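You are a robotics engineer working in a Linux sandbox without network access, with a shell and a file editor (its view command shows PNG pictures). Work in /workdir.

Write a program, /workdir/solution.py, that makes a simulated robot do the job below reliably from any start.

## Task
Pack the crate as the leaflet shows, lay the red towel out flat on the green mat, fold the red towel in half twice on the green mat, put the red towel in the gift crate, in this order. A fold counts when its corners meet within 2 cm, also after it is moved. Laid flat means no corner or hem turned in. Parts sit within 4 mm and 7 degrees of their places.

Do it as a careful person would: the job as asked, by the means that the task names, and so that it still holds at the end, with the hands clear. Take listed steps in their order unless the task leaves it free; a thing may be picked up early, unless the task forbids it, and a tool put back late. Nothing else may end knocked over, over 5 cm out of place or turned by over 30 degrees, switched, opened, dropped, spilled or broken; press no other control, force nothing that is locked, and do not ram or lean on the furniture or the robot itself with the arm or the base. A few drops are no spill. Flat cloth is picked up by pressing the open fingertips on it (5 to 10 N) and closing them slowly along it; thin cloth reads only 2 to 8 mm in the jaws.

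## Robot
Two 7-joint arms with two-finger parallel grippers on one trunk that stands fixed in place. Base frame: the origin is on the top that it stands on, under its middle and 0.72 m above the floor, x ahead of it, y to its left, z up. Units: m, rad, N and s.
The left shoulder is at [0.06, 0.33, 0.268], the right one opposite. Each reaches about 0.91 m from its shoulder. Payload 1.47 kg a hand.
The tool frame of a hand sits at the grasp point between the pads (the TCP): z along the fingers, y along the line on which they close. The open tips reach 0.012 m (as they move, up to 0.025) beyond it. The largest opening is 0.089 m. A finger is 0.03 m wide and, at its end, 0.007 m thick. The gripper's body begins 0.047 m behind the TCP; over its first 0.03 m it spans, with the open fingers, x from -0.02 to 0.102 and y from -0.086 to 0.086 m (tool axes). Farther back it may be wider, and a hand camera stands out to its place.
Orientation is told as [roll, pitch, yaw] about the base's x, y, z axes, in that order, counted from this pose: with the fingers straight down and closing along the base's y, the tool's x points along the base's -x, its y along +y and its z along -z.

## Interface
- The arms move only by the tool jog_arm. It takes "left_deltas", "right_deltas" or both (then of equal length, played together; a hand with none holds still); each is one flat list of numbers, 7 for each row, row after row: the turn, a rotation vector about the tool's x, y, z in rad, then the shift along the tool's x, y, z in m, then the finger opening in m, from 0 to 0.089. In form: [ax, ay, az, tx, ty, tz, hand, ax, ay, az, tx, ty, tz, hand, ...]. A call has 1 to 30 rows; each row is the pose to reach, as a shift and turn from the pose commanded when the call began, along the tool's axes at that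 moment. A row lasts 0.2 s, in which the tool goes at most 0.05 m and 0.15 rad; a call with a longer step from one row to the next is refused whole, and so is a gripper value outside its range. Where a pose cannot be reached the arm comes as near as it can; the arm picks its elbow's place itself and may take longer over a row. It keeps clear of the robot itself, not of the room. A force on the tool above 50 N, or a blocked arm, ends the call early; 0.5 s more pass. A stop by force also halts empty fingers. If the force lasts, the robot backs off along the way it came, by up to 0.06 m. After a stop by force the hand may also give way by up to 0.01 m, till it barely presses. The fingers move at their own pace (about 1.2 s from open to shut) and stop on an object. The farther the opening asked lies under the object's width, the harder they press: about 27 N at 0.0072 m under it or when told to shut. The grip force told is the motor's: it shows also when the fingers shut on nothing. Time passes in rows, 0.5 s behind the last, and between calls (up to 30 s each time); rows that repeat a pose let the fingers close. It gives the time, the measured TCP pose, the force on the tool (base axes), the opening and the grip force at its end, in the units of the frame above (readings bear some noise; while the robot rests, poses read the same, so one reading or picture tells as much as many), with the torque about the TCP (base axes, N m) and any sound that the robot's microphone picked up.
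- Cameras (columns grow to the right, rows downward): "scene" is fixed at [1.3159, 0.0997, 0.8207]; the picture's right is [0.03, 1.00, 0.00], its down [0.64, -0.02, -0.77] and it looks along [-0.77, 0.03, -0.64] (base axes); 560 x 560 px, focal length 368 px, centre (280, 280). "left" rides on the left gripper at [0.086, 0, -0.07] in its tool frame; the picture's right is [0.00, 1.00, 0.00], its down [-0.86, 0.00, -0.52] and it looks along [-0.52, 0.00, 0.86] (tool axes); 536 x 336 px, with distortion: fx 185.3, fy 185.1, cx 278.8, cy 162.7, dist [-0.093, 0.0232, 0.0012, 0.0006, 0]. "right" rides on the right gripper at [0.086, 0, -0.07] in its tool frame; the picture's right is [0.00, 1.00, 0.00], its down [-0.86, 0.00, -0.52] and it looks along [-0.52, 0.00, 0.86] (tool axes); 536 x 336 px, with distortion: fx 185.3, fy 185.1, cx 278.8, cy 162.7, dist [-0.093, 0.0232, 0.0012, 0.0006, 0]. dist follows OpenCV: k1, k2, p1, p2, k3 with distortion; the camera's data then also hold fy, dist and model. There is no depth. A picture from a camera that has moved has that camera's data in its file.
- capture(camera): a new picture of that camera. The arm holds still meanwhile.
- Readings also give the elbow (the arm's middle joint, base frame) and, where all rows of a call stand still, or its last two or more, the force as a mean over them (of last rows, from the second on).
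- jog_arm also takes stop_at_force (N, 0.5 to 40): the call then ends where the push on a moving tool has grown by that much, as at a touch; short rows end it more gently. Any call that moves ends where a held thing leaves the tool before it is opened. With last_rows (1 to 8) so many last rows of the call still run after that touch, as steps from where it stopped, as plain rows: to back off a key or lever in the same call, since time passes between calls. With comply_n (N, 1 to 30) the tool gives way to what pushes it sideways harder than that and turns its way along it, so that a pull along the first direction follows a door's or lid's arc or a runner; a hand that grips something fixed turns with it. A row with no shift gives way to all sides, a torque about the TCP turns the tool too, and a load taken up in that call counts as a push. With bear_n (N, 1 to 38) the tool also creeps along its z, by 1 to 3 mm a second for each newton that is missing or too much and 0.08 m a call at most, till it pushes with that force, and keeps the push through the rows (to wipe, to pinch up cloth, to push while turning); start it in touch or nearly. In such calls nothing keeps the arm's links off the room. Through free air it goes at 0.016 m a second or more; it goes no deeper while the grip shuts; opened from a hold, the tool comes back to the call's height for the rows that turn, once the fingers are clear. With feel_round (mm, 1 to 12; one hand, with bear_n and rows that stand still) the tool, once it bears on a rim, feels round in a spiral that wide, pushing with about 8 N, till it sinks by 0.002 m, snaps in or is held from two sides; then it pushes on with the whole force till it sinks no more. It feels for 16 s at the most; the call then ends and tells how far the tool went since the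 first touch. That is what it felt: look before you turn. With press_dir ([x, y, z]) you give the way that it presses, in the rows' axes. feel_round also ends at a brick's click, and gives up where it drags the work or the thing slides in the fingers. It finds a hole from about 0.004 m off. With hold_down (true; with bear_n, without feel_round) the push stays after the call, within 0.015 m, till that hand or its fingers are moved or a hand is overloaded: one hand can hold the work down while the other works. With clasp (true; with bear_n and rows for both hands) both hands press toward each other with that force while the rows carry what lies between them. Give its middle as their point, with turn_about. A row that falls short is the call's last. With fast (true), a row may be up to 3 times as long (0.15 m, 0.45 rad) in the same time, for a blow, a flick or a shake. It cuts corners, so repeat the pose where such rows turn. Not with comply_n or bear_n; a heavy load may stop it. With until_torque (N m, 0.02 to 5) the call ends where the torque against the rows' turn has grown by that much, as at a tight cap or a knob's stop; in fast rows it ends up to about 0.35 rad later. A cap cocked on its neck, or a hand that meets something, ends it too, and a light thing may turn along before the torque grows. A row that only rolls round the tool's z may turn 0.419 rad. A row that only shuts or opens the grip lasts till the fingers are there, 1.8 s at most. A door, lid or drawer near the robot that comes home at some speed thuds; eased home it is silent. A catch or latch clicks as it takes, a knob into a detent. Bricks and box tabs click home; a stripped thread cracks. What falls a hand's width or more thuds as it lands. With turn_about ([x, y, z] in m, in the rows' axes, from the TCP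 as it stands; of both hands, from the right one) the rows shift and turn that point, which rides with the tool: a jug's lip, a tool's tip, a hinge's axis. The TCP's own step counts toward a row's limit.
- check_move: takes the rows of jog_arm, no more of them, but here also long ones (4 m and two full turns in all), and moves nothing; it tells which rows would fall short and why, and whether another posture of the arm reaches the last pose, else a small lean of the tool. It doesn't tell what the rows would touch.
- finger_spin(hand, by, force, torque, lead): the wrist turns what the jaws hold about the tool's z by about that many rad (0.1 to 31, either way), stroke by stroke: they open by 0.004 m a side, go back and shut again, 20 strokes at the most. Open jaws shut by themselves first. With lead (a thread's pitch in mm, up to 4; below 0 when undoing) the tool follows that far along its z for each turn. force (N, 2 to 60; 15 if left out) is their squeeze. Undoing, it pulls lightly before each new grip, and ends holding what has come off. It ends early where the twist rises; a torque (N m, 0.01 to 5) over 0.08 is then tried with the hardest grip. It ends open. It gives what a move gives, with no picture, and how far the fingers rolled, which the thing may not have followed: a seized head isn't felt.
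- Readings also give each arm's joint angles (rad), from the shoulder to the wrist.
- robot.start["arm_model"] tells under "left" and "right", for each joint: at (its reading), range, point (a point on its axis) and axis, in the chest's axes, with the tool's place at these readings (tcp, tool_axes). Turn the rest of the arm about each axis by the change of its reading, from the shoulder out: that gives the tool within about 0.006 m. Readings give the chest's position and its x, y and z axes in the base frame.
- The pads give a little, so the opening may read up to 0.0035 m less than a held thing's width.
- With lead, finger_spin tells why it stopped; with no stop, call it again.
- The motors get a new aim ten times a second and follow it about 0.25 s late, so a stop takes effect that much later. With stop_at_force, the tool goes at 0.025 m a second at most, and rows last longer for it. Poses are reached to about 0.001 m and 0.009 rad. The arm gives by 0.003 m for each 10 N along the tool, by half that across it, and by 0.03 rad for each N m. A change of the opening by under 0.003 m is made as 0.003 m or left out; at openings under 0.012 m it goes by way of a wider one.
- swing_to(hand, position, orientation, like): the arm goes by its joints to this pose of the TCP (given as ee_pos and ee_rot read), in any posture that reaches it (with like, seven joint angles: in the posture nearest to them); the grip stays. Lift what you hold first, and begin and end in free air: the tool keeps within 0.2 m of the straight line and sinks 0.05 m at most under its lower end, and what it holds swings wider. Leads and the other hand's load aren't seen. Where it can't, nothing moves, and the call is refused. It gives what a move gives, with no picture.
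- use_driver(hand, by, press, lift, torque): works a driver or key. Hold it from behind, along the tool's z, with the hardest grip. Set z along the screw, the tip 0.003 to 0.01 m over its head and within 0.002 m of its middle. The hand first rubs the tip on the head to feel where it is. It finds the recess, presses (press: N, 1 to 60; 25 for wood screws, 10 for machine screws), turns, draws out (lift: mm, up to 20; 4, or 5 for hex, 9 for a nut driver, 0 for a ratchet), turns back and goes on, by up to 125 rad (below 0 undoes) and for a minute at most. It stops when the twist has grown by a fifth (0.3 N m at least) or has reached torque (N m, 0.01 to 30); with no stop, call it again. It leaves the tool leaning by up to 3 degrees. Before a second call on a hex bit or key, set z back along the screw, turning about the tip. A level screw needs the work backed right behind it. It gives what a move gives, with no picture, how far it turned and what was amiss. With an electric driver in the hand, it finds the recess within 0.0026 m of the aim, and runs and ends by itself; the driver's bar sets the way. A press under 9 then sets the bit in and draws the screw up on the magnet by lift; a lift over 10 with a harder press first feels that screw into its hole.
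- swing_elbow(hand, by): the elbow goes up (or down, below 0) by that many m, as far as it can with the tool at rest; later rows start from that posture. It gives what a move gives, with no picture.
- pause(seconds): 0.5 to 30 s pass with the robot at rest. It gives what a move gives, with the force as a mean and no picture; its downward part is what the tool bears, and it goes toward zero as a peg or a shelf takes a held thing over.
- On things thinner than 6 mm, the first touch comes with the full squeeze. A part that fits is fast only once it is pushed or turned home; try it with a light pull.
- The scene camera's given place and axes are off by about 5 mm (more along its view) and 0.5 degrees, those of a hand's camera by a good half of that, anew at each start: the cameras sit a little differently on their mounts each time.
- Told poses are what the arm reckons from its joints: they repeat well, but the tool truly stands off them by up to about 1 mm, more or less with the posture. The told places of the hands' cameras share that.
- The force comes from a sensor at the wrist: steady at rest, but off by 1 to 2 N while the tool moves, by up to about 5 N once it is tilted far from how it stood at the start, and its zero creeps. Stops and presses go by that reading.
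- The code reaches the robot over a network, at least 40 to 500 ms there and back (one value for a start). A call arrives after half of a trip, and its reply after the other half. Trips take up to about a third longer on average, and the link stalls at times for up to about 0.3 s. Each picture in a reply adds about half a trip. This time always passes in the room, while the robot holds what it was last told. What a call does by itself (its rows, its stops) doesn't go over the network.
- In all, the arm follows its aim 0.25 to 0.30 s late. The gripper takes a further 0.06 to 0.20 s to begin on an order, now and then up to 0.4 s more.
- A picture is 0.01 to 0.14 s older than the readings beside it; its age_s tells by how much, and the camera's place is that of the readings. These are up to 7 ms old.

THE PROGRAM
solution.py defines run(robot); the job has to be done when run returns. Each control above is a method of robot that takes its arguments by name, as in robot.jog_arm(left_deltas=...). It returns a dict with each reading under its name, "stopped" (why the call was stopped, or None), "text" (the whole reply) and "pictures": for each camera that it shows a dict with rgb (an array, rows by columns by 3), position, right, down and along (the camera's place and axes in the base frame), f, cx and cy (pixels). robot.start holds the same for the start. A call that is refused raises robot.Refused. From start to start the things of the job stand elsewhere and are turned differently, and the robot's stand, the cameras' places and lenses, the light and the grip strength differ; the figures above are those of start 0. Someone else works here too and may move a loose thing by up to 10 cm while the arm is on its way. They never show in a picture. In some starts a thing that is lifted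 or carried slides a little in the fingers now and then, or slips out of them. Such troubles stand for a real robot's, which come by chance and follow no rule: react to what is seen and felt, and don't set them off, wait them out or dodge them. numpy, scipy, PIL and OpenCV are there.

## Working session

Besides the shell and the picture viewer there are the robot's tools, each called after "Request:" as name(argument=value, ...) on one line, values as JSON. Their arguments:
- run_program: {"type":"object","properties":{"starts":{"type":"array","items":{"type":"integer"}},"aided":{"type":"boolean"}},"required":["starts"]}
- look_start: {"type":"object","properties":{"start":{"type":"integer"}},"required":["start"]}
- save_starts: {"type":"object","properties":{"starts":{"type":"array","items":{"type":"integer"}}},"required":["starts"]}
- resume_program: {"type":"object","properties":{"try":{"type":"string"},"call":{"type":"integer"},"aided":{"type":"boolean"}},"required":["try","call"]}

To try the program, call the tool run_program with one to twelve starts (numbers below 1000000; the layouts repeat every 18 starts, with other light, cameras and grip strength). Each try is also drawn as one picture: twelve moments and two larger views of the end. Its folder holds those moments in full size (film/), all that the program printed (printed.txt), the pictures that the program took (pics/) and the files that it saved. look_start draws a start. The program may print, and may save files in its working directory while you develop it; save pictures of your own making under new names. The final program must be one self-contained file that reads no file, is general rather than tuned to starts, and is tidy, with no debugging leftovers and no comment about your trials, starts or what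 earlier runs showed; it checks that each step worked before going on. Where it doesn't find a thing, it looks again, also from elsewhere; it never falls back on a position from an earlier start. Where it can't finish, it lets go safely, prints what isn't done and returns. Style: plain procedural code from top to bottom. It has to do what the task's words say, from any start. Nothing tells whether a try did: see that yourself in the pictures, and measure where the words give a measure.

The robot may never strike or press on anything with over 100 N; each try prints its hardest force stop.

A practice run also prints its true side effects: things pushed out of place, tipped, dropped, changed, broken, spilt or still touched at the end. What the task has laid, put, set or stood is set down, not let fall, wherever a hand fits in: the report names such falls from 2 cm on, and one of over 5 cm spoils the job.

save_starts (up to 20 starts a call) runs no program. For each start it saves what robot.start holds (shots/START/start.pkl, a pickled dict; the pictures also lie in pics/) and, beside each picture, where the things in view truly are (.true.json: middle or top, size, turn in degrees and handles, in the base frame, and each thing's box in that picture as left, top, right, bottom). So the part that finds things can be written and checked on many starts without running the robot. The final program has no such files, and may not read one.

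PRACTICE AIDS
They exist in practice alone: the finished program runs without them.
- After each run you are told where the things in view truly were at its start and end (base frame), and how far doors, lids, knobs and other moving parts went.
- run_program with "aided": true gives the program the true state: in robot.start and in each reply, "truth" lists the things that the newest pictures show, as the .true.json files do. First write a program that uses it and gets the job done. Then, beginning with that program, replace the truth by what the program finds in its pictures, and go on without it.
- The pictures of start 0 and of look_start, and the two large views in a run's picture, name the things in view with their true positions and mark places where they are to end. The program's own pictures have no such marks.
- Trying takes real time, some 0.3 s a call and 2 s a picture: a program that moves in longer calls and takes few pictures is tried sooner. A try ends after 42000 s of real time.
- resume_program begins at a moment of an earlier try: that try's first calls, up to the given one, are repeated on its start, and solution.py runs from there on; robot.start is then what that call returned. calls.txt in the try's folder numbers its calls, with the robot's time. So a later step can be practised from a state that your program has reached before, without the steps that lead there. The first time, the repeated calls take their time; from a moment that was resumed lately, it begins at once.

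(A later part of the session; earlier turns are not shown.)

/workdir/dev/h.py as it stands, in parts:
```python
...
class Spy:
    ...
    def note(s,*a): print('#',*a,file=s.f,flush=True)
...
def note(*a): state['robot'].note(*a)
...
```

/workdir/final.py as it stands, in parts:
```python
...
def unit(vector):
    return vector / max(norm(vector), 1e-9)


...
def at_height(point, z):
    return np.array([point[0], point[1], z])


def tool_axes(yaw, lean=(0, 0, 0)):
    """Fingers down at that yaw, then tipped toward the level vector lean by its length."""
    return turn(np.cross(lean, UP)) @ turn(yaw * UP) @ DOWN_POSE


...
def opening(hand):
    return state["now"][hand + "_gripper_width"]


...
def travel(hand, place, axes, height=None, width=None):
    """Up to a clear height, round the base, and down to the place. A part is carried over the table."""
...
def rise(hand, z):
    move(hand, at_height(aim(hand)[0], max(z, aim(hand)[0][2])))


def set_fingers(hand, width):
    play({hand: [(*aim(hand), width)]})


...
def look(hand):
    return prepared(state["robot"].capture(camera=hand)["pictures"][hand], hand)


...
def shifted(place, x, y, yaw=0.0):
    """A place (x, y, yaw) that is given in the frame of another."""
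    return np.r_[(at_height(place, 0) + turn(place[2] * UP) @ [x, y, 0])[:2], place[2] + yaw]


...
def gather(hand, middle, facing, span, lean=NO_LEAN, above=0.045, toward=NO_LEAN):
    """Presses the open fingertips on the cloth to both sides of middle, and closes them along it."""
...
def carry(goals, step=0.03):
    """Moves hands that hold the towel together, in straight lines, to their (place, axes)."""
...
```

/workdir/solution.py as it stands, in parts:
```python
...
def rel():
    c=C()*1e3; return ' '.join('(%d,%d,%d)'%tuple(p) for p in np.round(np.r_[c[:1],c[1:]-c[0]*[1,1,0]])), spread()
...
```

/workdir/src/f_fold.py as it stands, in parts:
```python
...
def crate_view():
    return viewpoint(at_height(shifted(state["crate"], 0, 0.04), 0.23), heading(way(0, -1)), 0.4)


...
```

```bash
cd /workdir && cat solution.py && cat dev/exp120.py && cat dev/queue.txt; cat dev/h.py
```

```text
import sys; sys.path.insert(0,'/workdir')
from dev.h import *
def C(): return np.array([toM(p) for p in thing('red towel')[0]['own_corners']])[[2,1,0,3]]
def rel():
    c=C()*1e3; return ' '.join('(%d,%d,%d)'%tuple(p) for p in np.round(np.r_[c[:1],c[1:]-c[0]*[1,1,0]])), spread()
def M2(c): return on_mat(c[0],c[1])
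def slide(z,lift):
    c=C(); goal=(c[:3].min(0)+c[:3].max(0))/2; d=way(*(goal-c[3])[:2]); note('slide',np.round((goal-c[3])[:2]*1e3))
    if norm(d)<0.007: return
    place=M2(c[3])+way(0.06,-0.045)
    approach('left',at_height(place,z+0.03),tool_axes(heading(way(0,-1))),0.02)
    descend('left',z-0.02,1.5,step=0.002); note('touched',aim('left')[0][2],force('left'))
    st=(aim('left')[0]+lift*UP,aim('left')[1]); end=(st[0]+d,st[1])
    play({'left':[st]+line(st,end,0.003)}); note('slid',pose('left')[0][2],force('left'),rel())
    rise('left',0.08); travel('left',*crate_view(),0.1,OPEN); look('left'); note('after',rel())
def drag(y,yend,turned,z=0.095,lean=-0.25,base=np.pi):
    for x, y, z, yaw, lean, step in (
            (0.285, y, 0.06, -turned, lean/2, 0.02), (0.175, y, z, -turned, lean, 0.02),
            (0.065, y, z, -turned, lean, 0.015), (-0.025, y, 0.08, -turned, lean, 0.012),
            (-0.072, (y+yend)/2, 0.06, -turned/2, 0.0, 0.01), (-0.085, yend, 0.048, 0, 0.05, 0.008)):
        place = shifted(state["crate"], x, y, base - yaw)
        carry({"left": (at_height(place, z), tool_axes(place[2], lean*way(1,0)))}, step)
        note(x, rel(), opening("left"))
        if x==0.065: state['robot'].capture(camera='scene')
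    set_fingers("left", 0.05); rise("left", 0.07); travel('left',*crate_view(),0.1,OPEN); look('left'); note('STOWED',rel())
@guarded
def run(robot):
    r=resumed(robot); state['crate']=np.array([0.03575,0.6588,5.499]); B=on_mat(-0.027,0.090); out,far=way(0.998,0.06),way(-0.06,0.998)
    def along_(d,span,bite,lean=0.0):
        gather('left',B-(d+span/2)*far-bite*out,-out,span,toward=far,lean=-lean*out); note('held',rel()); look('left')
    def B_(inner,bite):
        span=inner+0.01; gather('left',B+(0.01-span/2)*far-bite*out,-out,span,toward=-far)
    def short(turned,v=0.04,lean=-0.25):
        note('held',rel()); look('left'); yaw=yaw_and_lean(aim('left')[1])[0]
        for u,z,k in ((0.08,0.06,0.5),(0.19,0.1,1)):
            carry({'left':(at_height(on_mat(u,v),z),tool_axes(yaw+turned,k*lean*way(1,0)))},0.02); look('left'); note(u,rel(),opening('left'))
        shot()
    bis=unit(far-out); N=B-0.139*far
    exec(variant())
import sys; sys.path.insert(0,'/workdir')
from dev.h import *
def drape(direction, end, forth, path):
    held = {hand: aim(hand) for hand in HANDS}
    half = at_height(held["left"][0] - held["right"][0], 0) / 2
    twist = turn(wrap(heading(direction) - heading(half)) * UP)
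    for number, (far, z, leans, step) in enumerate(path):
        carry({hand: (end - far * forth + z * UP + side * twist @ half,
                      turn(lean * np.cross(forth, UP)) @ twist @ held[hand][1])
               for hand, side, lean in zip(HANDS, (1, -1), leans)}, step)
        if number == 1:
            state["now"] = state["robot"].pause(seconds=1.5)
        note("drape", far, z, corners())
def fold1(view):
    middle, axes, sides = frame_of(*view[:2])
    for hand, side in zip(HANDS, (1, -1)):
        pinch(hand, middle + side * (sides[0] / 2 - 0.018) * axes[0], axes[0], 0.05)
    drape(way(1, 0.06), on_mat(-0.018, -0.035), way(0.06, -1), (
        (0.12, 0.14, (-0.3, -0.45), 0.03), (0.17, 0.19, (-0.5, -0.65), 0.03), (0.175, 0.16, (-0.5, -0.65), 0.03),
        (0.11, 0.115, (-0.3, -0.5), 0.015), (0.035, 0.04, (0.2, -0.2), 0.02), (0.0, 0.036, (0.4, -0.1), 0.006)))
def C(): return np.array([toM(p) for p in thing('red towel')[0]['own_corners']])[[2,1,0,3]]
def rel():
    c=C()*1e3; return ' '.join('(%d,%d,%d)'%tuple(p) for p in np.round(np.r_[c[:1],c[1:]-c[0]*[1,1,0]])), spread()
import dev.h; dev.h.rel=rel
def sweep2():
    a, b = at_height(aim('left')[0], 0), at_height(aim('right')[0], 0)
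    let_go(['right'], 0.028); stand_by('right'); park('right')
    N, r = (a + b) / 2, norm(a - b) / 2
    e = unit(a - b); f = np.cross(e, UP)
    for k, (phi, z, lean) in enumerate(((0.25, .075, -.15), (0.6, .075, 0), (1.0, .07, 0), (1.4, .06, -.2), (1.8, .056, -.4), (2.2, .056, -.5), (2.6, .056, -.5), (2.9, .056, -.5), (np.pi+0.03, .056, -0.5))):
        facing = np.cos(phi) * e + np.sin(phi) * f; forth = np.cross(facing, UP)
        carry({'left': (N + r * (np.cos(phi) * e + 0.95 * np.sin(phi) * f) + z * UP, tool_axes(heading(-facing), lean * forth))}, 0.016 if phi < 2.7 else 0.008)
        note(phi, rel()); look('left') if k in (4, 7, 8) else 0
    let_go(['left'], 0.02); note('released', rel())
def closeup():
    c=M2(C().mean(0)); travel('left',*viewpoint(at_height(c,0.17)+way(0.04,0.0),heading(way(0,-1)),0.4),0.1,OPEN); look('left'); note('close',rel())
def M2(c): return on_mat(c[0],c[1])
def slide(z):
    c=C(); goal=(c[:3].min(0)+c[:3].max(0))/2; d=way(*(goal-c[3])[:2]); note('slide',np.round((goal-c[3])[:2]*1e3))
    if norm(d)<0.005: return
    place=M2(c[3])+way(0.04,-0.035)
    approach('left',at_height(place,z+0.03),tool_axes(heading(way(0,-1))),0.02)
    descend('left',z-0.02,2.0,step=0.002); st=aim('left'); end=(st[0]+d,st[1]); note('touched',st[0][2],rel())
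    play({'left':[st]+line(st,end,0.003)+[end]*2},bear_n=3.0); note('slid',rel())
    rise('left',0.08); closeup()
def side(p,d,z=0.06,far=0.09):
    # camera on side d of p, looking back at it
    ax=tool_axes(heading(-d),-0.55*d); eye=at_height(p+far*d,z+0.03)
    travel('left',eye-ax@CAMERA_AT,ax,0.12,OPEN); look('left')
@guarded
def run(robot):
    r=resumed(robot); view=towel_map()
    fold1(view); sweep2(); closeup()
    view = cells, cloth, _ = towel_map(-0.1); fr=frame_of(cells,cloth); note('folded',mm(fr[0]),fr[2],rel())
    if spread()<35:
        stow(*fr); closeup(); side(M2(C().mean(0)),way(-1,0.0),0.11,0.06)
"dev harness: builds the solution from src/ and logs each call"
import glob,time,numpy as np,pickle
np.set_printoptions(precision=4,suppress=True,linewidth=170)
LOG=[]
class Spy:
    def __init__(s,robot): s.r=robot; s.Refused=robot.Refused; s.start=robot.start; s.truth=robot.start.get('truth'); s.f=open('log.txt','a'); s.n=0
    def __getattr__(s,name):
        def call(**kw):
            t=time.time(); s.n+=1
            try: r=getattr(s.r,name)(**kw)
            except s.r.Refused as e:
                print(s.n,name,'REFUSED',e,file=s.f,flush=True); raise
            if 'truth' in r: s.truth=r['truth']
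            if name=='capture': print(s.n,name,kw,file=s.f,flush=True); return r
            if name=='check_move': print(s.n,name,r['text'],file=s.f,flush=True); return r
            extra=[l for l in r['text'].split('\n') if not l.startswith(('time_s','left_','right_','chest','left joints','right joints'))]
            hs=[h for h in('left','right') if h+'_deltas' in kw or kw.get('hand')==h] or ['left','right']
            o={k:v for k,v in kw.items() if 'deltas' not in k and k not in('like','position','orientation','hand')}
            for h in hs:
                print(f"{s.n} {name[:5]} t={r['time_s']} ({time.time()-t:.0f}) {h[0]} n={len(kw.get(h+'_deltas',[]))//7} p={r[h+'_ee_pos']} r={r[h+'_ee_rot']} F={r[h+'_force']} T={r[h+'_ft_torque']} w={r[h+'_gripper_width']} g={r[h+'_grip_force']} q={np.round(r[h+'_joint angles'],2).tolist()}",o or '',extra or '',file=s.f,flush=True)
            return r
        return call
    def note(s,*a): print('#',*a,file=s.f,flush=True)
def source(): return '\n\n'.join(open(f).read() for f in sorted(glob.glob('/workdir/src/*.py')))
exec(compile(source(),'src','exec'),globals())
def init(robot):
    spy=Spy(robot); st=robot.start
    state.update(robot=spy,now=st,aim={},places={},feet={},tried=[],chance=np.random.default_rng(0),mount={h:np.zeros(6) for h in HANDS},gains={h:np.ones(3) for h in HANDS},asked={h:(min(OPEN,st[h+'_gripper_width']) if st[h+'_grip_force']<3 else 0.0) for h in HANDS},
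        shoulder={'left':np.array([.06,.33,.268]),'right':np.array([.06,-.33,.268])})
    mod=pickle.load(open('/workdir/shots/0/start.pkl','rb'))['arm_model']
    state['sense']={h:np.sign(np.dot(mod[h]['axis'][6],mod[h]['tool_axes'][2])) for h in HANDS}
    return spy
def note(*a): state['robot'].note(*a)
def thing(name): return [t for t in state['robot'].truth if t['name']==name]
s_=np.sqrt(.5); U=np.array([-s_,s_,0]); V=np.array([s_,s_,0]); MAT=np.array([0.29,0.368,0.003])
def M(u,v,z=0.): return MAT+u*U+v*V+z*UP
def toM(p): d=np.array(p)-MAT; return np.array([d@U,d@V,d[2]])
rad=np.radians
def corners():
    t=thing('red towel')
    return (' '.join('(%d,%d,%d)'%tuple(np.round(toM(c)*1e3)) for c in t[0]['own_corners']),t[0]['lies_open'],t[0]['top_z']) if t else None
def packed(robot):
    r=init(robot); state.update(pickle.load(open('/workdir/dev/state0.pkl','rb')))
    state['mat']=np.array([0.29,0.368,rad(135)]); state['hanging']=M(-0.15,0.05); return r
def shot(c='scene'):
    state['robot'].capture(camera=c); note('towel',corners())
def bare(robot):
    r=init(robot); state['mat']=np.array([0.29,0.368,rad(135)]); state['hanging']=M(-0.15,0.02)
    P=look_round({'right':[40]}); park('right'); P+=look_round({'left':[15]}); balance_colours(P); return r
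def guarded(f):
    def run(robot):
        try: f(robot)
        except Exception as e:
            import traceback; note('FAILED',repr(e),[(x.name,x.lineno) for x in traceback.extract_tb(e.__traceback__)][1:5])
    return run

def mm(p): return '(%d,%d,%d)'%tuple(np.round(toM(p)*1e3))
def stroke(hand,a,b,axes,gap):
    off=-0.025*axes[:,2]+(gap+0.007*abs(axes[2,1])+0.015*abs(axes[2,0]))*UP
    move(hand,a+off+0.05*UP,axes,0.0); move(hand,a+off,step=0.015)
    move(hand,b+off,step=0.01); move(hand,b+off-0.04*axes[:,2]); shot(hand)
def resumed(robot):
    r=packed(robot); state['mount']['left'][:]=0; state['gains']={h:np.ones(3) for h in HANDS}; return r
def tilt(axes,lean): return turn(np.cross(lean,UP))@axes
def ext(w): return np.interp(w,[0.015,0.03,0.045,0.06,0.075,0.089],[0.025,0.0247,0.0235,0.0212,0.0172,0.0121])
def spread():
    c=np.array(thing('red towel')[0]['own_corners']); return round(1e3*max(norm(a-b) for a in c for b in c))
def sweep(hand,middle,axes,span,end=0.0,shift=np.zeros(3),press=7):
    tips=lambda w,z: at_height(middle+(span-w)/2*shift,z)-ext(w)*axes[:,2]
    travel(hand,tips(span,0.03),axes,0.12,span); descend(hand,0.015,3,step=0.0015)
    z=(aim(hand)[0]+ext(span)*axes[:,2])[2]
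    ws=np.r_[[span]*3,np.linspace(span,end,int((span-end)/0.005)+1)[1:],[end]*2]
    play({hand:[(tips(w,z),axes,w) for w in ws]},bear_n=press); note('swept',hand,opening(hand),force(hand),state['now'][hand+'_grip_force'])
    rise(hand,0.045)
def variant():
    "pops the next line of dev/queue.txt"
    L=open('/workdir/dev/queue.txt').read().split('\n'); open('/workdir/dev/queue.txt','w').write('\n'.join(L[1:])); note('variant',L[0]); return L[0]

import os,re
START=int(re.findall(r'start(\d+)',os.getcwd())[-1]) if 'start' in os.getcwd() else -1
KEEP=('mount','gains','mat','crate','hanging')
def keep(): os.makedirs('/workdir/dev/cal',exist_ok=True); pickle.dump({k:state[k] for k in KEEP},open(f'/workdir/dev/cal/{START}.pkl','wb'))
def resumed(robot):
    r=init(robot); state.update(pickle.load(open(f'/workdir/dev/cal/{START}.pkl','rb'))); return r
def bare(robot):
    r=init(robot); P=survey(robot.start); state['hanging']=on_mat(-0.15,0.02); keep(); state['P']=P; return r
def part(name):
    return [(t['centre'],t['yaw'],t['tilt'],t['foot_top_z'][0]) for t in thing(name.replace("first ","").replace("second ",""))]

def rel():
    t=thing('red towel')
    if not t: return None
    c=np.array([toM(p) for p in t[0]['own_corners']])*1e3
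    return ' '.join('(%d,%d,%d)'%tuple(p) for p in np.round(np.r_[c[:1],c[1:]-c[0]*[1,1,0]])), spread()
def toM(p):
    d=np.array(p)-on_mat(0,0); return np.array([d@way(1,0),d@way(0,1),d[2]])
def thing(name): return [t for t in state['robot'].truth or [] if t['name']==name]
def spread():
    t=thing('red towel')
    if not t: return None
    c=np.array(t[0]['own_corners']); return round(1e3*max(norm(a-b) for a in c for b in c))
```

```bash
cd /workdir && cat src/a_motion.py; wc src/*.py
```

```text
"""Packs the gift crate, lays the towel flat, folds it twice and puts it into the crate."""
from itertools import product

import cv2
import numpy as np
from scipy import ndimage
from scipy.optimize import least_squares
from scipy.spatial.transform import Rotation
from scipy.special import expit

UP = np.array([0.0, 0.0, 1.0])
DOWN_POSE = np.diag([-1.0, 1.0, -1.0])      # tool axes at roll = pitch = yaw = 0
CAMERA_AT = np.array([0.086, 0.0, -0.07])   # hand camera, in the tool frame
HANDS = ("left", "right")
OTHER = {"left": "right", "right": "left"}
SHOULDER = {"left": np.array([0.06, 0.33, 0.268]), "right": np.array([0.06, -0.33, 0.268])}
JOINT_SENSE = {"left": -1, "right": 1}     # the arms mirror each other
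OPEN = 0.089
WRIST = 0.247          # how far the wrist lies behind the grasp point
CARRY_HEIGHT = 0.19    # of a hand that takes a part over the others
SAFE_HEIGHT = 0.34     # of a hand that passes over the leaflet

state = {}      # the robot, its last readings, the openings asked and what was found so far


class Trouble(Exception):
    """A step could not be finished."""


# ---------------------------------------------------------------- geometry

def turn(vector):
    return cv2.Rodrigues(np.asarray(vector, float))[0]


def turn_between(a, b):
    """Rotation vector, in base axes, that takes the axes a to the axes b."""
    return Rotation.from_matrix(b @ a.T).as_rotvec()


def along(angle):
    return np.array([np.cos(angle), np.sin(angle), 0.0])


def heading(vector):
    return np.arctan2(vector[1], vector[0])


def norm(vector):
    return float(np.linalg.norm(vector))


def unit(vector):
    return vector / max(norm(vector), 1e-9)


def wrap(angle, period=2 * np.pi):
    return (angle + period / 2) % period - period / 2


def at_height(point, z):
    return np.array([point[0], point[1], z])


def tool_axes(yaw, lean=(0, 0, 0)):
    """Fingers down at that yaw, then tipped toward the level vector lean by its length."""
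    return turn(np.cross(lean, UP)) @ turn(yaw * UP) @ DOWN_POSE


def yaw_and_lean(axes):
    fingers = axes[:, 2]
    lean = unit(at_height(fingers, 0)) * np.arccos(np.clip(-fingers[2], -1, 1))
    return heading(-(turn(np.cross(UP, lean)) @ axes)[:, 0]), lean


# ---------------------------------------------------------------- moving the arms

def pose(hand):
    now = state["now"]
    axes = Rotation.from_euler("xyz", now[hand + "_ee_rot"]).as_matrix() @ DOWN_POSE
    return np.array(now[hand + "_ee_pos"]), axes


def aim(hand):
    return state["aim"].get(hand) or pose(hand)


def opening(hand):
    return state["now"][hand + "_gripper_width"]


def grip_force(hand):
    return state["now"][hand + "_grip_force"]


def force(hand):
    return np.array(state["now"][hand + "_force"])


def wrench(hand):
    return np.array([state["now"][hand + "_force"], state["now"][hand + "_ft_torque"]])


def tip_length(width):
    """How far the fingertips reach beyond the grasp point at an opening."""
    return np.interp(width, [0.015, 0.03, 0.045, 0.06, 0.075, OPEN], [0.025, 0.0247, 0.0235, 0.0212, 0.0172, 0.012])


def bearing_of(hand, place):
    return heading(place[:2] - SHOULDER[hand][:2])


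def distance_of(hand, place):
    return norm(place[:2] - SHOULDER[hand][:2])


def wrist_reach(hand, place, axes):
    return norm(place - WRIST * axes[:, 2] - SHOULDER[hand])


def cramped(hand, place, axes):
    """Whether a pose brings the wrist so near the shoulder that the elbow has to swing down."""
    return wrist_reach(hand, place, axes) < 0.2


def deltas(hand, rows):
    """Rows of (place, axes, opening) in the form that the arm takes; turns may pass half a round."""
    (here, axes), flat, last = aim(hand), [], np.zeros(3)
    for place, row_axes, width in rows:
        twist = axes.T @ turn_between(axes, row_axes)
        last = min(twist, twist - 2 * np.pi * unit(twist), key=lambda other: norm(other - last))
        flat += [*last, *(axes.T @ (place - here)), width]
    return {hand + "_deltas": [float(value) for value in flat]}


def play(paths, **options):
    """Runs rows of (place, axes[, opening]) for one or both hands; tells whether it was stopped."""
    if any(cramped(hand, *row[:2]) and not cramped(hand, *aim(hand)) for hand in paths for row in paths[hand]):
        raise Trouble("a hand would come too near its own base")
    count = max(len(rows) for rows in paths.values())
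    for first in range(0, count, 30):
        orders = {}
        for hand, rows in paths.items():
            part = []
            for row in (rows + rows[-1:] * count)[first:min(first + 30, count)]:
                if len(row) > 2:
                    state["asked"][hand] = row[2]
                part.append((*row[:2], state["asked"][hand]))
            orders.update(deltas(hand, part))
            state["aim"][hand] = part[-1][:2]
        state["now"] = state["robot"].jog_arm(**orders, **options)
        for hand in paths:
            follow_aim(hand, bool(state["now"]["stopped"] or "bear_n" in options))
        if state["now"]["stopped"] or "out of reach" in state["now"]["text"]:
            return True
    return False


def follow_aim(hand, lost):
    """Keeps track of the commanded pose, which the readings only show in coarse steps."""
    (place, axes), (true_place, true_axes) = aim(hand), pose(hand)
    shift, twist = true_place - place, turn_between(axes, true_axes)
    lost = lost or norm(shift) > 0.01 or norm(twist) > 0.06
    share = 1.0 if lost else 0.2 if norm(force(hand)) < 1.5 else 0.0
    state["aim"][hand] = place + share * shift, turn(share * twist) @ axes


def line(start, end, step=0.04, count=None):
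    shift, twist = end[0] - start[0], turn_between(start[1], end[1])
    count = count or int(max(norm(shift) / step, norm(twist) / 0.13)) + 1
    return [(start[0] + shift * k / count, turn(twist * k / count) @ start[1])
            for k in range(1, count + 1)]


def polar(hand, place, axes):
    """A pose about the shoulder. The yaw is counted so that the last joint never meets its stop."""
    out = place - SHOULDER[hand]
    bearing = heading(out)
    yaw, lean = yaw_and_lean(axes)
    return np.r_[norm(out[:2]), bearing, place[2], (yaw - bearing) % (2 * np.pi),
                 (turn(-bearing * UP) @ lean)[:2]]


def arc(hand, start, end, straight=False):
    """Rows that lead round the arm's own base; with straight, they leave the line only where the base is near."""
    a, b = polar(hand, *start), polar(hand, *end)
    wrist = np.pi - JOINT_SENSE[hand] * state["now"][hand + "_joint angles"][6]
    a[3] = wrist + wrap(a[3] - wrist)
    for count in range(1, 300):
        rows = []
        for k in range(count + 1):
            reach, bearing, z, yaw, lean_x, lean_y = a + (b - a) * k / count
            if straight:
                chord = start[0] + (end[0] - start[0]) * k / count
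                reach, bearing = max(distance_of(hand, chord), min(reach, 0.28)), bearing_of(hand, chord)
            rows.append((at_height(SHOULDER[hand] + reach * along(bearing), z),
                         tool_axes(yaw + bearing, turn(bearing * UP) @ [lean_x, lean_y, 0])))
        if all(norm(q[0] - p[0]) < 0.04 and norm(turn_between(p[1], q[1])) < 0.13
               for p, q in zip(rows, rows[1:])):
            return rows[1:]


def move(hand, place, axes=None, width=None, step=0.04, **options):
    if width is not None:
        state["asked"][hand] = width
    start = aim(hand)
    return play({hand: line(start, (place, start[1] if axes is None else axes), step)}, **options)


def raised(hand, place, axes, height):
    """A pose at that height at least; it is drawn toward the base if the arm would else be stretched."""
    high, most = at_height(place, max(height, place[2])), max(0.66, wrist_reach(hand, place, axes))
    while wrist_reach(hand, high, axes) > most and distance_of(hand, high) > 0.3:
        high = high - 0.01 * along(bearing_of(hand, place))
    return high, axes


def travel(hand, place, axes, height=None, width=None):
    """Up to a clear height, round the base, and down to the place. A part is carried over the table."""
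    if width is not None:
        state["asked"][hand] = width
    mend_posture(hand)
    start = aim(hand)
    if height is None:
        height = max(CARRY_HEIGHT, start[0][2])
    lifted, above = raised(hand, *start, height), raised(hand, place, axes, height)
    rows = line(start, lifted) if height > start[0][2] + 0.002 else []
    rows += arc(hand, lifted, above, straight=bool(state["places"]) and grip_force(hand) > 5)
    rows += line(above, (place, axes)) if above[0][2] > place[2] + 0.002 else []
    if play({hand: rows}):
        raise Trouble(state["now"]["stopped"] or f"the {hand} arm does not reach that far")
    raise_elbow(hand)


def descend(hand, z, touch, step=0.005):
    """Straight down to z, or till the push has grown by touch; tells whether it met something."""
    place, axes = aim(hand)
    touched = move(hand, at_height(place, z), step=step, stop_at_force=touch)
    if touched:
        place, axes = line((place, axes), pose(hand), count=2)[0]
        state["aim"][hand] = at_height(place, pose(hand)[0][2]), axes
    return touched


def rise(hand, z):
    move(hand, at_height(aim(hand)[0], max(z, aim(hand)[0][2])))


def set_fingers(hand, width):
    play({hand: [(*aim(hand), width)]})


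def can_reach(hand, place, axes):
    rows = arc(hand, aim(hand), (at_height(place, max(place[2], 0.15)), axes))
    rows = rows[::-1][::len(rows) // 10 + 1][::-1] + [(place, axes)]
    orders = deltas(hand, [(*row, state["asked"][hand]) for row in rows])
    return "short" not in state["robot"].check_move(**orders)["text"]


def wrist_turn(hand, place, yaw):
    """How far a yaw at that place turns the wrist from the middle of its range."""
    return abs(wrap(yaw - bearing_of(hand, place) - np.pi))


def raise_elbow(hand):
    """Brings an elbow that has swung out sideways back over the line from shoulder to wrist."""
    place, axes = pose(hand)
    sideways = np.cross(UP, unit(at_height(place - WRIST * axes[:, 2] - SHOULDER[hand], 0)))
    if abs((np.array(state["now"][hand + "_elbow"]) - SHOULDER[hand]) @ sideways) > 0.06:
        state["now"] = state["robot"].swing_elbow(hand=hand, by=0.3)
        follow_aim(hand, True)


def mend_posture(hand):
    """Turns back an upper arm that has swung round its shoulder: from there the elbow would sink."""
    if abs(state["now"][hand + "_joint angles"][2]) < np.pi / 2:
        return
    out = at_height(aim(hand)[0] - SHOULDER[hand], 0)
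    rise(hand, 0.2)
    move(hand, aim(hand)[0] + max(0.0, 0.34 - norm(out)) * unit(out))
    now, joints = state["now"], state["now"][hand + "_joint angles"]
    like = [float(JOINT_SENSE[hand] * heading(out)), 0.0, 0.0, joints[3], 0.0, joints[5], joints[6]]
    try:
        state["now"] = state["robot"].swing_to(hand=hand, position=list(now[hand + "_ee_pos"]),
                                               orientation=list(now[hand + "_ee_rot"]), like=like)
    except state["robot"].Refused:
        return
    follow_aim(hand, True)
  288  1383 11086 src/a_motion.py
  221  1407 10663 src/b_vision.py
  240  1629 12540 src/c_things.py
  599  3582 28348 src/d_pack.py
  567  3336 25934 src/e_towel.py
  149   988  7368 src/f_fold.py
   32   100  1193 src/g_run.py
 2096 12425 97132 total
```

```bash
cd /workdir && cat src/e_towel.py
```

```text
# ---------------------------------------------------------------- seeing the towel

TOWEL = np.array([0.395, 0.275])
PITCH = 0.028           # of the flowers in a row; the rows run along the long hems
MAP_CELL = 0.002


def disc(radius):
    return cv2.getStructuringElement(cv2.MORPH_ELLIPSE, (2 * radius + 1,) * 2)


def largest_part(mask):
    parts, count = ndimage.label(mask)
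    return parts == 1 + np.argmax(np.bincount(parts.ravel(), minlength=2)[1:])


def cloth_on(picture, points):
    """Which points of a grid with 2 mm between them the towel covers, its white flowers included."""
    hue, saturation, value = np.moveaxis(picture["hsv"], -1, 0)
    red = coloured(picture, "red") & picture["free"]
    pale = (saturation < 0.45) & (value > 0.55) & ~coloured(picture, "green") & picture["free"]
    red, pale = np.moveaxis(sample(np.dstack([red, pale]), project(picture, points)) > 0.5, -1, 0)
    red = cv2.morphologyEx(red.astype(np.uint8), cv2.MORPH_OPEN, disc(1))
    parts, count = ndimage.label(cv2.morphologyEx(pale.astype(np.uint8), cv2.MORPH_OPEN, disc(2)))
    flowers = (np.bincount(parts.ravel()) < 200)[parts]
    cloth = cv2.morphologyEx(red | flowers, cv2.MORPH_CLOSE, disc(5))
    return ndimage.binary_fill_holes(largest_part(cloth & cv2.dilate(red, disc(7))))


def towel_map(aside=0.0):
    """A grid on the table, the towel's part of it and the picture, taken by the left hand from above."""
    centre = on_mat(0, 0.02)
    eye = at_height(centre, 0.36) + way(aside, 0)
    make_room("left", eye)
    travel("left", *viewpoint(eye, heading(way(0, -1)), 0.2), 0.2, OPEN)
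    cells, picture = grid(centre, 0.4, MAP_CELL) + (MAT_TOP + 0.002) * UP, look("left")
    cloth = cloth_on(picture, cells)
    if cloth.sum() * MAP_CELL ** 2 < 0.005:
        raise Trouble("the towel is not in sight")
    note("map", corners())
    return cells, cloth, picture


def right_angles(cells, cloth):
    """The points where the outline is like a flat corner, each with the way into the cloth and its misfit."""
    offsets = grid((0, 0), 0.032, MAP_CELL)
    apart = np.linalg.norm(offsets, axis=-1)
    ways, misfits = [along(angle) for angle in np.radians(np.arange(0, 360, 6))], []
    for inward in ways:
        wedge = expit((offsets @ inward - np.abs(offsets @ np.cross(UP, inward))) / 0.0007)
        weights = (apart < 0.033) / (apart + 0.012)
        wrong = cv2.filter2D(cloth.astype(np.float32), -1, weights * (1 - 2 * wedge)) + (weights * wedge).sum()
        misfits.append(wrong / (weights * wedge).sum())
    least, which = np.min(misfits, 0), np.argmin(misfits, 0)
    tips = (least < 0.35) & (least == ndimage.minimum_filter(least, 21))
    return [(tip, ways[number], misfit) for tip, number, misfit in zip(cells[tips], which[tips], least[tips])]


def flowers_on(cells, cloth, picture):
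    rgb = sample(picture["rgb"], project(picture, cells))
    pale = rgb[..., 1] / (rgb[..., 0] + 10)
    low, high = np.percentile(pale[cloth], [25, 97])
    pale = np.clip((pale - low) / (high - low), 0, 1) * cloth
    blobs = ndimage.gaussian_filter(pale, 2.0) - ndimage.gaussian_filter(pale, 4.0)
    tops = (blobs == ndimage.maximum_filter(blobs, footprint=disc(5))) & (blobs > 0.12)
    weights = np.maximum(blobs, 0)[..., None] ** 2
    sums = cv2.filter2D(np.dstack([cells * weights, weights]), -1, disc(3) * 1.0)[tops]
    return sums[:, :3] / sums[:, 3:]


def row_share(flowers, start, end, across):
    """The share of a line beside which a row of flowers lies open to view, as along an uncovered long hem."""
    spots = (flowers - start) @ np.c_[unit(end - start), across]
    spots = spots[(spots[:, 1] > -0.02) & (spots[:, 1] < 0.055)]
    gaps = spots[None] - spots[:, None]
    linked = (np.abs(np.linalg.norm(gaps, axis=-1) - PITCH) < 0.0025) & (gaps[..., 0] > 0.86 * PITCH)
    beyond = np.arange(0.02, norm(end - start) - 0.02, 0.005)[:, None] - spots[linked.any(1), 0]
    return ((beyond > 0) & (beyond < PITCH)).any(1).mean()


def height_at(place, pictures):
    """The height at which both pictures show the same pattern, for what the first shows at a place."""
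    eye = camera(pictures[0])[0]
    heights = np.arange(0, 0.08, 0.003)
    patch = (grid(place, 0.018, MAP_CELL) + place[2] * UP).reshape(-1, 3)
    patches = eye + (1 - heights / eye[2])[:, None, None] * (patch - eye)
    reds = [sample(cv2.GaussianBlur(coloured(picture, "red") * 1.0, (0, 0), 1.0), project(picture, patches))
            for picture in pictures]
    return heights[np.argmin(((reds[0] - reds[1]) ** 2).sum(1))]


def frame_of(cells, cloth, direction=None):
    """The middle of the least rectangle round the towel, its axes (the first near u or direction) and its sides."""
    near = state["mat"][2] if direction is None else heading(direction)
    middle, sides, angle = cv2.minAreaRect(cells[cloth][:, :2].astype(np.float32))
    yaw = near + wrap(np.radians(angle) - near, np.pi / 2)
    axes = np.array([along(yaw), along(yaw - np.pi / 2)])
    spread = cells[cloth] @ axes.T
    low, high = np.percentile(spread, [1.5, 98.5], axis=0)
    return at_height((low + high) / 2 @ axes, MAT_TOP), axes, (high - low) / 0.97


# ---------------------------------------------------------------- taking hold of it

PRESS = 6.5
RIDGE = 0.013           # how far the fingers close while they press
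TIP_DEPTH = 0.018       # of a pinch across a corner, from its tip
NO_LEAN = np.zeros(3)


def reaching(hand, place, facing, lean=NO_LEAN, level=False):
    """Fingers down with the camera on the side of facing, tipped by lean and as the reach asks.

    With level, the reach does not lift one fingertip above the other.
    """
    out = facing if level else unit(at_height(place - SHOULDER[hand], 0))
    for more in sorted(np.arange(-1.3, 1.31, 0.05), key=lambda more: abs(more - 0.01)):
        axes = tool_axes(heading(-facing), lean + more * out)
        body = min((place + axes @ [x, y, -0.047])[2] for x, y in ((0, 0.086), (0, -0.086), (0.102, 0)))
        if 0.205 < wrist_reach(hand, place, axes) < (0.71 if level else 0.66) and body > 0.015:
            return axes
    raise Trouble(f"the {hand} hand cannot reach the towel")


def can_pinch(hand, place):
    """Whether a place is in reach, and clear of the crate, the leaflet and the table's edge."""
    u, v = (place - on_mat(0, 0)) @ np.c_[way(1, 0), way(0, 1)]
    return 0.17 < norm((place - SHOULDER[hand])[:2]) < 0.72 and -0.25 < u < 0.205 and -0.19 < v < 0.185


def clear_away(hand):
    back_off(hand)
    if hand == "right" and aim(hand)[0][2] < SAFE_HEIGHT - 0.01:
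        stand_by(hand)
    else:
        park(hand)


def make_room(hand, place):
    """Sends the other hand away if it is idle and near a place that this one is to go to."""
    other = OTHER[hand]
    if not holds_cloth(other) and norm((aim(other)[0] - place)[:2]) < 0.27:
        clear_away(other)


def approach(hand, place, axes, width):
    """Goes to a pose low over the mat; from far off, by way of the place past the leaflet."""
    make_room(hand, place)
    if hand == "right" and norm((aim(hand)[0] - on_mat(0, 0))[:2]) > 0.45:
        stand_by(hand)
    travel(hand, place, axes, 0.12, width)


def shut_on_cloth(hand):
    """Fingers that meet a thick fold stop too soon; a second bite holds it firmly."""
    set_fingers(hand, 0.0)
    if grip_force(hand) < 18:
        set_fingers(hand, opening(hand) + 0.005)
        set_fingers(hand, 0.0)


def touch_mat(hand, tips):
    """Lowers fingertips that reach that far beyond the grasp point till they touch the cloth."""
    return descend(hand, tips + 0.015, 3.0) or descend(hand, tips - 0.008, 3.0, step=0.0015)


def gather(hand, middle, facing, span, lean=NO_LEAN, above=0.045, toward=NO_LEAN):
    """Presses the open fingertips on the cloth to both sides of middle, and closes them along it."""
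    if not can_pinch(hand, middle):
        raise Trouble(f"the {hand} hand cannot reach the towel")
    axes = reaching(hand, at_height(middle, 0.03), facing, lean, level=True)

    def row(width, z):
        return at_height(middle, z) + (span - width) / 2 * toward - tip_length(width) * axes[:, 2], axes, width

    approach(hand, *row(span, above))
    touch_mat(hand, tip_length(span))
    widths = [span, span, *np.linspace(span, RIDGE, int(span / 0.006)), RIDGE]
    for _ in range(2):
        z = (aim(hand)[0] + tip_length(opening(hand)) * axes[:, 2])[2]
        play({hand: [row(width, z) for width in widths]}, bear_n=PRESS, press_dir=list(-axes[2]))
        widths = [width for width in widths if width < opening(hand) - 0.004]
        if "left the tool" not in (state["now"]["stopped"] or "") or not widths:
            break
    rise(hand, aim(hand)[0][2] + 0.0065)     # the table's drag would hold the fingers back
    shut_on_cloth(hand)
    rise(hand, aim(hand)[0][2] + 0.01)
    note("gathered", hand, mm(middle), opening(hand), grip_force(hand))


def holds_cloth(hand):
    return state["asked"][hand] == 0 and opening(hand) > 0.0004


def pinch(hand, middle, facing, span, **options):
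    for wider in (0.0, 0.012):
        gather(hand, middle, facing, min(span + wider, OPEN), **options)
        if opening(hand) > 0.0014:
            return
    raise Trouble(f"the {hand} hand did not get hold of the towel")


def carry(goals, step=0.03):
    """Moves hands that hold the towel together, in straight lines, to their (place, axes)."""
    count = max(len(line(aim(hand), goal, step)) for hand, goal in goals.items())
    stopped = play({hand: line(aim(hand), goal, count=count) for hand, goal in goals.items()})
    if stopped or not all(map(holds_cloth, goals)):
        raise Trouble("the towel could not be carried on")
    for hand in goals:
        raise_elbow(hand)


def facing_of(hand):
    return -along(yaw_and_lean(aim(hand)[1])[0])


def overhang(axes):
    """How far the lean of a hand takes the cloth in its fingertips off the place under the grasp point."""
    return 0.02 * (axes[:, 2] + UP)


def held_at(hand):
    return aim(hand)[0] + overhang(aim(hand)[1])


def hold_out(right, direction, length, step=0.03, facings=None):
    """Carries the towel till the right hand holds it at right and the left one that far from there.

    The hands turn with the line between them, unless they are told which way to face.
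    """
    twist = turn((heading(direction) - heading(held_at("left") - held_at("right"))) * UP)
    facings, goals = facings or [twist @ facing_of(hand) for hand in HANDS], {}
    for hand, place, facing in zip(HANDS, (right + length * unit(direction), right), facings):
        axes = reaching(hand, place, facing)
        goals[hand] = place - overhang(axes), axes
    carry(goals, step)


def tighten(step=0.01):
    """Draws the hands apart till the towel pulls at them; gives the length of cloth between them."""
    direction = unit(held_at("left") - held_at("right"))
    slack = (force("right") - force("left")) @ direction / 2
    while norm(held_at("left") - held_at("right")) < norm(TOWEL):
        move("left", aim("left")[0] + step * direction)
        if not all(map(holds_cloth, HANDS)):
            break
        if (force("right") - force("left")) @ direction / 2 > slack + 0.9:
            note("taut", round(norm(held_at("left") - held_at("right")), 3), corners())
            return norm(held_at("left") - held_at("right"))
    raise Trouble("the towel does not hang from both hands")


def let_go(hands=HANDS, width=0.04):
    play({hand: [(*aim(hand), width)] for hand in hands})
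    play({hand: line(aim(hand), (aim(hand)[0] - 0.07 * aim(hand)[1][:, 2], aim(hand)[1]), count=3)
          for hand in hands})


def back_off(hand):
    """Takes a hand that leans toward its own base outward, to where it can stand upright."""
    place, axes = aim(hand)
    out = at_height(place - SHOULDER[hand], 0)
    if norm(out) < 0.26:
        move(hand, at_height(SHOULDER[hand] + 0.26 * unit(out), max(place[2], 0.12)))


def put_down():
    """Lays whatever the hands still hold of the towel on the mat, and takes the right arm out of the way."""
    lifted = [hand for hand in HANDS if holds_cloth(hand) and aim(hand)[0][2] > 0.09]
    if len(lifted) == 2:
        middle = (aim("left")[0] + aim("right")[0]) / 2
        for place in (on_mat(-0.03, 0.04, max(middle[2], 0.4)), on_mat(-0.05, -0.02, 0.06)):
            shift = place - (aim("left")[0] + aim("right")[0]) / 2
            play({hand: line(aim(hand), (aim(hand)[0] + shift, aim(hand)[1])) for hand in HANDS})
    for hand in HANDS[::-1]:
        if lifted != [hand] and state["asked"][hand] < 0.03:
            let_go([hand])
    if lifted != ["right"]:
        clear_away("right")
    if lifted != ["left"]:
        back_off("left")
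    if len(lifted) == 1:
        drag_out(lifted[0])
    if lifted == ["right"]:
        clear_away("right")


def drag_out(hand):
    """Trails the towel down along the mat with one hand, so that its lowest corner comes to lie free."""
    start, end = ((-0.14, 0.04), (0.15, 0.07)) if hand == "left" else ((-0.05, 0.1), (-0.1, -0.15))
    facing = way(0, 1) if hand == "left" else way(1, 0)
    park(OTHER[hand])
    rise(hand, 0.48)
    for place in (on_mat(*start, 0.48), on_mat(*start, 0.33), on_mat(*end, 0.05)):
        travel(hand, place, reaching(hand, place, facing), 0.0)
    let_go([hand], 0.06)


# ---------------------------------------------------------------- laying it flat

ROUNDS = 14
HANGING_END = 0.44   # the height at which the right hand takes the end of the hanging towel


def pointing(hand):
    """The way that a hand points when it holds the towel in the air."""
    return heading(state["hanging"] - SHOULDER[hand]) - (1.0 if hand == "left" else 0.0)


def level_hand(hand, lean=1.4):
    return tool_axes(pointing(hand) + np.pi, lean * along(pointing(hand)))


def hanging_tips(picture, top):
    """The towel's points that seem to hang farthest from top, taken to lie in the upright plane under it."""
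    eye = camera(picture)[0]
    across = np.cross(UP, unit(at_height(top - eye, 0)))
    plane = (top + np.arange(-0.2, 0.2, MAP_CELL)[:, None] * across
             - np.arange(0, 0.65, MAP_CELL)[:, None, None] * UP)
    cloth = cloth_on(picture, plane)
    if cloth.sum() < 200 or plane[cloth][:, 2].max() < eye[2] - 0.05:
        return []
    apart = np.linalg.norm(plane - top, axis=-1) * cloth
    tips = (apart == ndimage.maximum_filter(apart, 11)) & (apart > apart.max() - 0.05)
    return list(plane[tips][np.argsort(-apart[tips])])


def matched_point(pictures, seen):
    """Moves a point along the last picture's line of sight to where all show the same pattern round it."""
    eye = camera(pictures[-1])[0]
    offsets = grid((0, 0), 0.04, MAP_CELL).reshape(-1, 3)
    patch = seen + offsets[:, :1] * np.cross(UP, unit(seen - eye)) + offsets[:, 1:2] * UP
    scales = np.arange(0.45, 1.55, 0.01)
    patches = eye + scales[:, None, None] * (patch - eye)
    reds = [sample(cv2.GaussianBlur(coloured(picture, "red") * 1.0, (0, 0), 2.5), project(picture, patches))
            for picture in pictures]
    weights = np.exp(-(offsets ** 2).sum(1) / (2 * 0.016 ** 2))
    unlike = sum((red - reds[-1]) ** 2 @ weights for red in reds[:-1])
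    return eye + scales[np.argmin(unlike)] * (seen - eye)


def lowest_corner():
    """Lowers the hanging towel till its end is in front of the right hand, and finds that corner."""
    ahead, aside = along(pointing("right")), along(pointing("right") + np.pi / 2)
    view = at_height(state["hanging"], HANGING_END) - 0.17 * ahead
    travel("right", view, level_hand("right"), 0.0, OPEN)
    for _ in range(4):
        tips = hanging_tips(look("right"), pose("left")[0])
        down = min(tips[0][2] - HANGING_END if tips else 0.12, aim("left")[0][2] - HANGING_END - 0.2)
        if down < 0.025:
            break
        carry({"left": (aim("left")[0] - down * UP, aim("left")[1])}, step=0.015)
    top, pictures = pose("left")[0], []
    for side in (-0.05, 0.05, 0.0):
        move("right", view + side * aside)
        pictures.append(look("right"))
    tips = hanging_tips(pictures[-1], top)
    if not tips:
        raise Trouble("the towel does not hang from the hand")
    return max((matched_point(pictures, tip) for tip in tips), key=lambda tip: norm(tip - top))


def take_lowest():
    """Takes the lowest corner of the towel that the left hand holds up; gives the length between."""
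    for _ in range(3):
        state["now"] = state["robot"].pause(seconds=2.0)
        tip = lowest_corner()
        length = norm(pose("left")[0] - tip)
        note("lowest", mm(tip), length, corners())
        if length < 0.28:
            raise Trouble("the towel hangs in a bunch")
        grip = tip + 0.012 * UP
        lean = np.interp(grip[2], [0.33, 0.41, 0.5], [1.1, 1.4, 1.6])     # keeps the wrist above the leaflet
        before = grip - 0.09 * along(pointing("right"))
        move("right", before, level_hand("right", lean))
        move("right", grip, step=0.02)
        shut_on_cloth("right")
        if holds_cloth("right"):
            return length
        move("right", before, width=OPEN)
    raise Trouble("the hanging corner was missed")


def pinch_corner(hand, tip, inward):
    """Takes a corner by its two hems. The left camera looks away from its base, the right one at the cloth."""
    facing = inward * np.sign(inward @ (tip - SHOULDER[hand])) if hand == "left" else inward
    pinch(hand, tip + TIP_DEPTH * inward, facing, 0.075, above=0.07)


def take_free_corner(cells, cloth, picture):
    """The left hand takes the point of the outline that is most like a corner lying alone on the mat."""
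    pictures, middle = [picture, towel_map(0.12)[2]], cells[cloth].mean(0)

    def doubt(corner):
        tip, inward, misfit = corner
        return (height_at(tip + 0.012 * inward, pictures) + 0.07 * misfit - 0.1 * norm(tip - middle)
                + 0.01 * times_tried(tip))

    free = [corner for corner in right_angles(cells, cloth) if can_pinch("left", corner[0] + TIP_DEPTH * corner[1])]
    if not free:
        nearest = min(cells[cv2.erode(cloth.astype(np.uint8), disc(5)) > 0], key=lambda cell: norm(cell - on_mat(0, 0.05)))
        free = [(nearest, unit(middle - on_mat(0, 0.05)), 1.0)]
    tip, inward, _ = min(free, key=doubt)
    state["tried"].append(tip)
    pinch_corner("left", tip, inward)


def lay_down(right, direction, length, drop, last=0.0):
    """Trails the towel, which hangs down by drop, toward the robot, till right is only last away."""
    back = np.cross(direction, UP)
    for far, z, step in ((drop, drop + 0.1, 0.03), (drop, drop, 0.02), (last + 0.05, last + 0.065, 0.02),
                         (last, 0.038, 0.012)):
        hold_out(at_height(right + far * back, z), direction, length, step)
    note("laid", corners())


def lay_by_diagonal(view):
    """Hangs the towel up by a corner, takes the lowest one too, and lays it down doubled between them.

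    The right hand keeps its corner.
    """
    slant = way(0.64, 0.77)
    take_free_corner(*view)
    travel("left", at_height(state["hanging"], 0.87), level_hand("left", 1.55), 0.5)
    length = take_lowest()
    hold_out(on_mat(-0.28, -0.07, 0.38), slant, max(length - 0.07, 0.25), facings=(-slant, slant))
    lay_down(on_mat(-0.125, -0.22), slant, tighten() - 0.022, 0.22)
    let_go(["left"], 0.05)
    back_off("left")


def arms_clear(right, left):
    """Whether the right hand gets to its place without coming under the left arm."""
    arm = at_height(left - SHOULDER["left"], 0)
    out = at_height(right - SHOULDER["left"], 0)
    return norm(out - np.clip(out @ arm / (arm @ arm), 0, 1) * arm) > 0.15 and np.cross(out, arm)[2] > 0


def open_hem(cells, cloth, picture):
    """The ends, right and left, of the best long hem that no other layer covers, and the way across it."""
    flowers, corners_seen = flowers_on(cells, cloth, picture), right_angles(cells, cloth)
    ends = {hand: [end for end in corners_seen if can_pinch(hand, end[0] + TIP_DEPTH * end[1])
                   and times_tried(end[0]) < 2] for hand in HANDS}
    if holds_cloth("right"):
        held = at_height(aim("right")[0], cells[0, 0, 2])
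        ends["right"] = [end for end in ends["right"] if norm(end[0] - held) > 0.1] + [(held, way(0.3, 0.95), None)]
    best, least = None, 0.5
    for right, left in product(ends["right"], ends["left"]):
        length, hem = norm(left[0] - right[0]), unit(left[0] - right[0])
        if 0.29 < length < 0.41 and min(right[1] @ hem, -left[1] @ hem) > 0.3 and arms_clear(right[0], left[0]):
            across = np.cross(UP, hem) * np.sign(np.cross(hem, right[1] + left[1])[2])
            share = row_share(flowers, right[0], left[0], across)
            far = ((right[0] + left[0]) / 2 - on_mat(0, 0)) @ way(-0.5, 0.87)
            doubt = 0.7 * (1 - share) + left[2] + (right[2] or 0.13) + 1.5 * max(0, 0.375 - length) - 0.8 * far
            note("pair", mm(right[0]), mm(left[0]), round(share, 2), round(doubt, 2)) if share > 0.5 else 0
            if share > 0.65 and doubt < least:
                best, least = (right, left, across), doubt
    return best


def lay_by_hem(right, left, across):
    """Hangs the towel up by a long hem and lays it down, which leaves the other long hem flat and free.

    Taken by such a flat hem, it is laid in its place on the mat; else askew, where both hands reach.
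    """
    length, hem = norm(left[0] - right[0]), unit(left[0] - right[0])
    flat = length > TOWEL[0] - 0.016 and max(left[2], right[2] or 1.0) < 0.15 and abs(left[1] @ right[1]) < 0.4
    note("hem", mm(right[0]), mm(left[0]), flat)
    state["tried"] += [left[0]]
    if holds_cloth("right") and right[2]:
        let_go(["right"])
    for hand, (tip, inward, misfit), side in (("left", left, -1), ("right", right, 1)):
        if flat:
            pinch(hand, tip + 0.017 * side * hem + 0.014 * across, side * hem, 0.04)
        elif misfit:
            pinch_corner(hand, tip, inward)
    carry({hand: (at_height(aim(hand)[0], 0.2), aim(hand)[1]) for hand in HANDS})
    state["tried"] = []
    if flat:
        hold_out(on_mat(-0.19, -0.02, 0.36), way(0.93, 0.37), length - 0.048)
        length = tighten(0.005) - 0.001
        lay_down(on_mat(-0.008 - length / 2, -0.075), way(1, 0.03), length, 0.258)
    else:
        hold_out(on_mat(-0.2, -0.06, 0.43), way(0.75, 0.66), length - 0.05)
        lay_down(on_mat(-0.1, -0.215), way(0.93, 0.37), tighten() - 0.01, 0.255, 0.09)
    let_go(width=0.05)
    back_off("left")
    stand_by("right")


def smooth_corner(hand, corner, inward, facing):
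    """Strokes a corner's tip outward with the shut fingers and pats it down."""
    axes = reaching(hand, at_height(corner, 0.03), facing)
    lowest = 0.007 * abs(axes[2, 1]) + 0.015 * abs(axes[2, 0])

    def above(depth, gap):
        return at_height(corner + depth * inward, MAT_TOP + lowest + gap) - tip_length(0) * axes[:, 2]

    approach(hand, above(0.13, 0.06), axes, 0.0)
    move(hand, above(0.11, 0.005), step=0.015)
    move(hand, above(0.008, 0.004), step=0.01)
    descend(hand, above(0, -0.008)[2], 3.0, step=0.001)
    move(hand, aim(hand)[0] - 0.06 * axes[:, 2])
    note("smoothed", hand, mm(corner), corners())


def smooth_near_corners(cells, cloth):
    middle, axes, _ = frame_of(cells, cloth)
    far = np.percentile(cells[cloth] @ axes[1], 98.5) + 0.004
    for hand, side in (("left", 1), ("right", -1)):
        corner = middle + side * (TOWEL[0] / 2 - 0.008) * axes[0] + (far - TOWEL[1] - middle @ axes[1]) * axes[1]
        inward = unit(axes[1] - 0.3 * side * axes[0])
        while norm((corner - SHOULDER[hand])[:2]) < 0.09:
            corner = corner + 0.002 * inward
        smooth_corner(hand, corner, inward, axes[1])
        back_off(hand)
    stand_by("right")


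def corner_gaps(cells, cloth):
    """How much is missing from each corner of the towel's outline: near left, near right, far left, far right."""
    middle, axes, sides = frame_of(cells, cloth)
    gaps = []
    for signs in np.array([[1, -1], [-1, -1], [1, 1], [-1, 1]]):
        out = signs * ((cells[cloth] - middle) @ axes.T) - sides / 2
        out = out[(out > -0.06).all(1)]
        gaps.append((out.max(0).sum() - out.sum(1).max()) / 2 ** 0.5 if len(out) else 1.0)
    return np.array(gaps)


def spread_out(cells, cloth, short):
    """Whether the towel lies on the mat as a rectangle that lacks no more than short of its length and width."""
    middle, _, sides = frame_of(cells, cloth)
    full = cloth.sum() * MAP_CELL ** 2 / sides.prod()
    if full > 0.9: note("spread", mm(middle), sides, round(full, 3), corner_gaps(cells, cloth))
    extent = np.abs((cells[cloth] - on_mat(0, 0)) @ np.c_[way(1, 0), way(0, 1)]).max(0)
    return (sides > TOWEL - short).all() and full > 0.95 and (extent < np.array(MAT_SIZE) / 2 + 0.015).all()


def lay_out():
    """Goes on spreading the towel till it lies flat; gives its map."""
    smoothed, troubled = 0, False
    for _ in range(ROUNDS):
        try:
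            if troubled:
                put_down()
            troubled, held = False, holds_cloth("right")
            view = cells, cloth, _ = towel_map(0.03 if held else 0.0)
            if not held and spread_out(cells, cloth, np.array([0.02, 0.04])):
                if spread_out(cells, cloth, 0.018) and corner_gaps(cells, cloth).max() < 0.011:
                    return view
                if smoothed < 2:
                    smoothed += 1
                    smooth_near_corners(cells, cloth)
                    continue
            smoothed, hem = 0, open_hem(*view)
            if hem:
                lay_by_hem(*hem)
            elif held:
                put_down()
            else:
                lay_by_diagonal(view)
        except Trouble as trouble:
            print("Once more:", trouble)
            note("TROUBLE", trouble, corners())
            troubled = True
    raise Trouble("the towel could not be laid flat")
```

```bash
cd /workdir && python - <<'E'
s=open('solution.py').read()
s=s.replace("    bis=unit(far-out)","""    def full(d,off,y=0.041,yend=0.041,wide=0.036,zend=0.046):
        gather('left',B-d*far+(off-0.007)*out,far,0.03,toward=-out); note('held',rel())
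        for x, y, z, lean, step in ((0.295, y, 0.06, -0.1, 0.02), (0.185, y, 0.095, -0.25, 0.02), (0.065, y, 0.095, -0.25, 0.015), (-0.025, y, 0.08, -0.25, 0.012),
                (-0.072, (y+yend)/2, 0.06, -0.1, 0.01), (-0.088, yend, zend, 0.0, 0.008)):
            place = shifted(state["crate"], x, y, -np.pi/2)
            carry({"left": (at_height(place, z), tool_axes(place[2], lean*way(1,0)))}, step)
            note(x, rel(), opening("left"))
        set_fingers("left", wide); note('opened',rel()); rise("left", 0.09); travel('left',*crate_view(),0.1,OPEN); look('left'); note('STOWED',rel())
    bis=unit(far-out)""")
open('solution.py','w').write(s)
E
printf 'full(0.07,0)\nfull(0.07,0.004)\nfull(0.07,-0.004)\n' > dev/queue.txt
```

```text
(no output)
```

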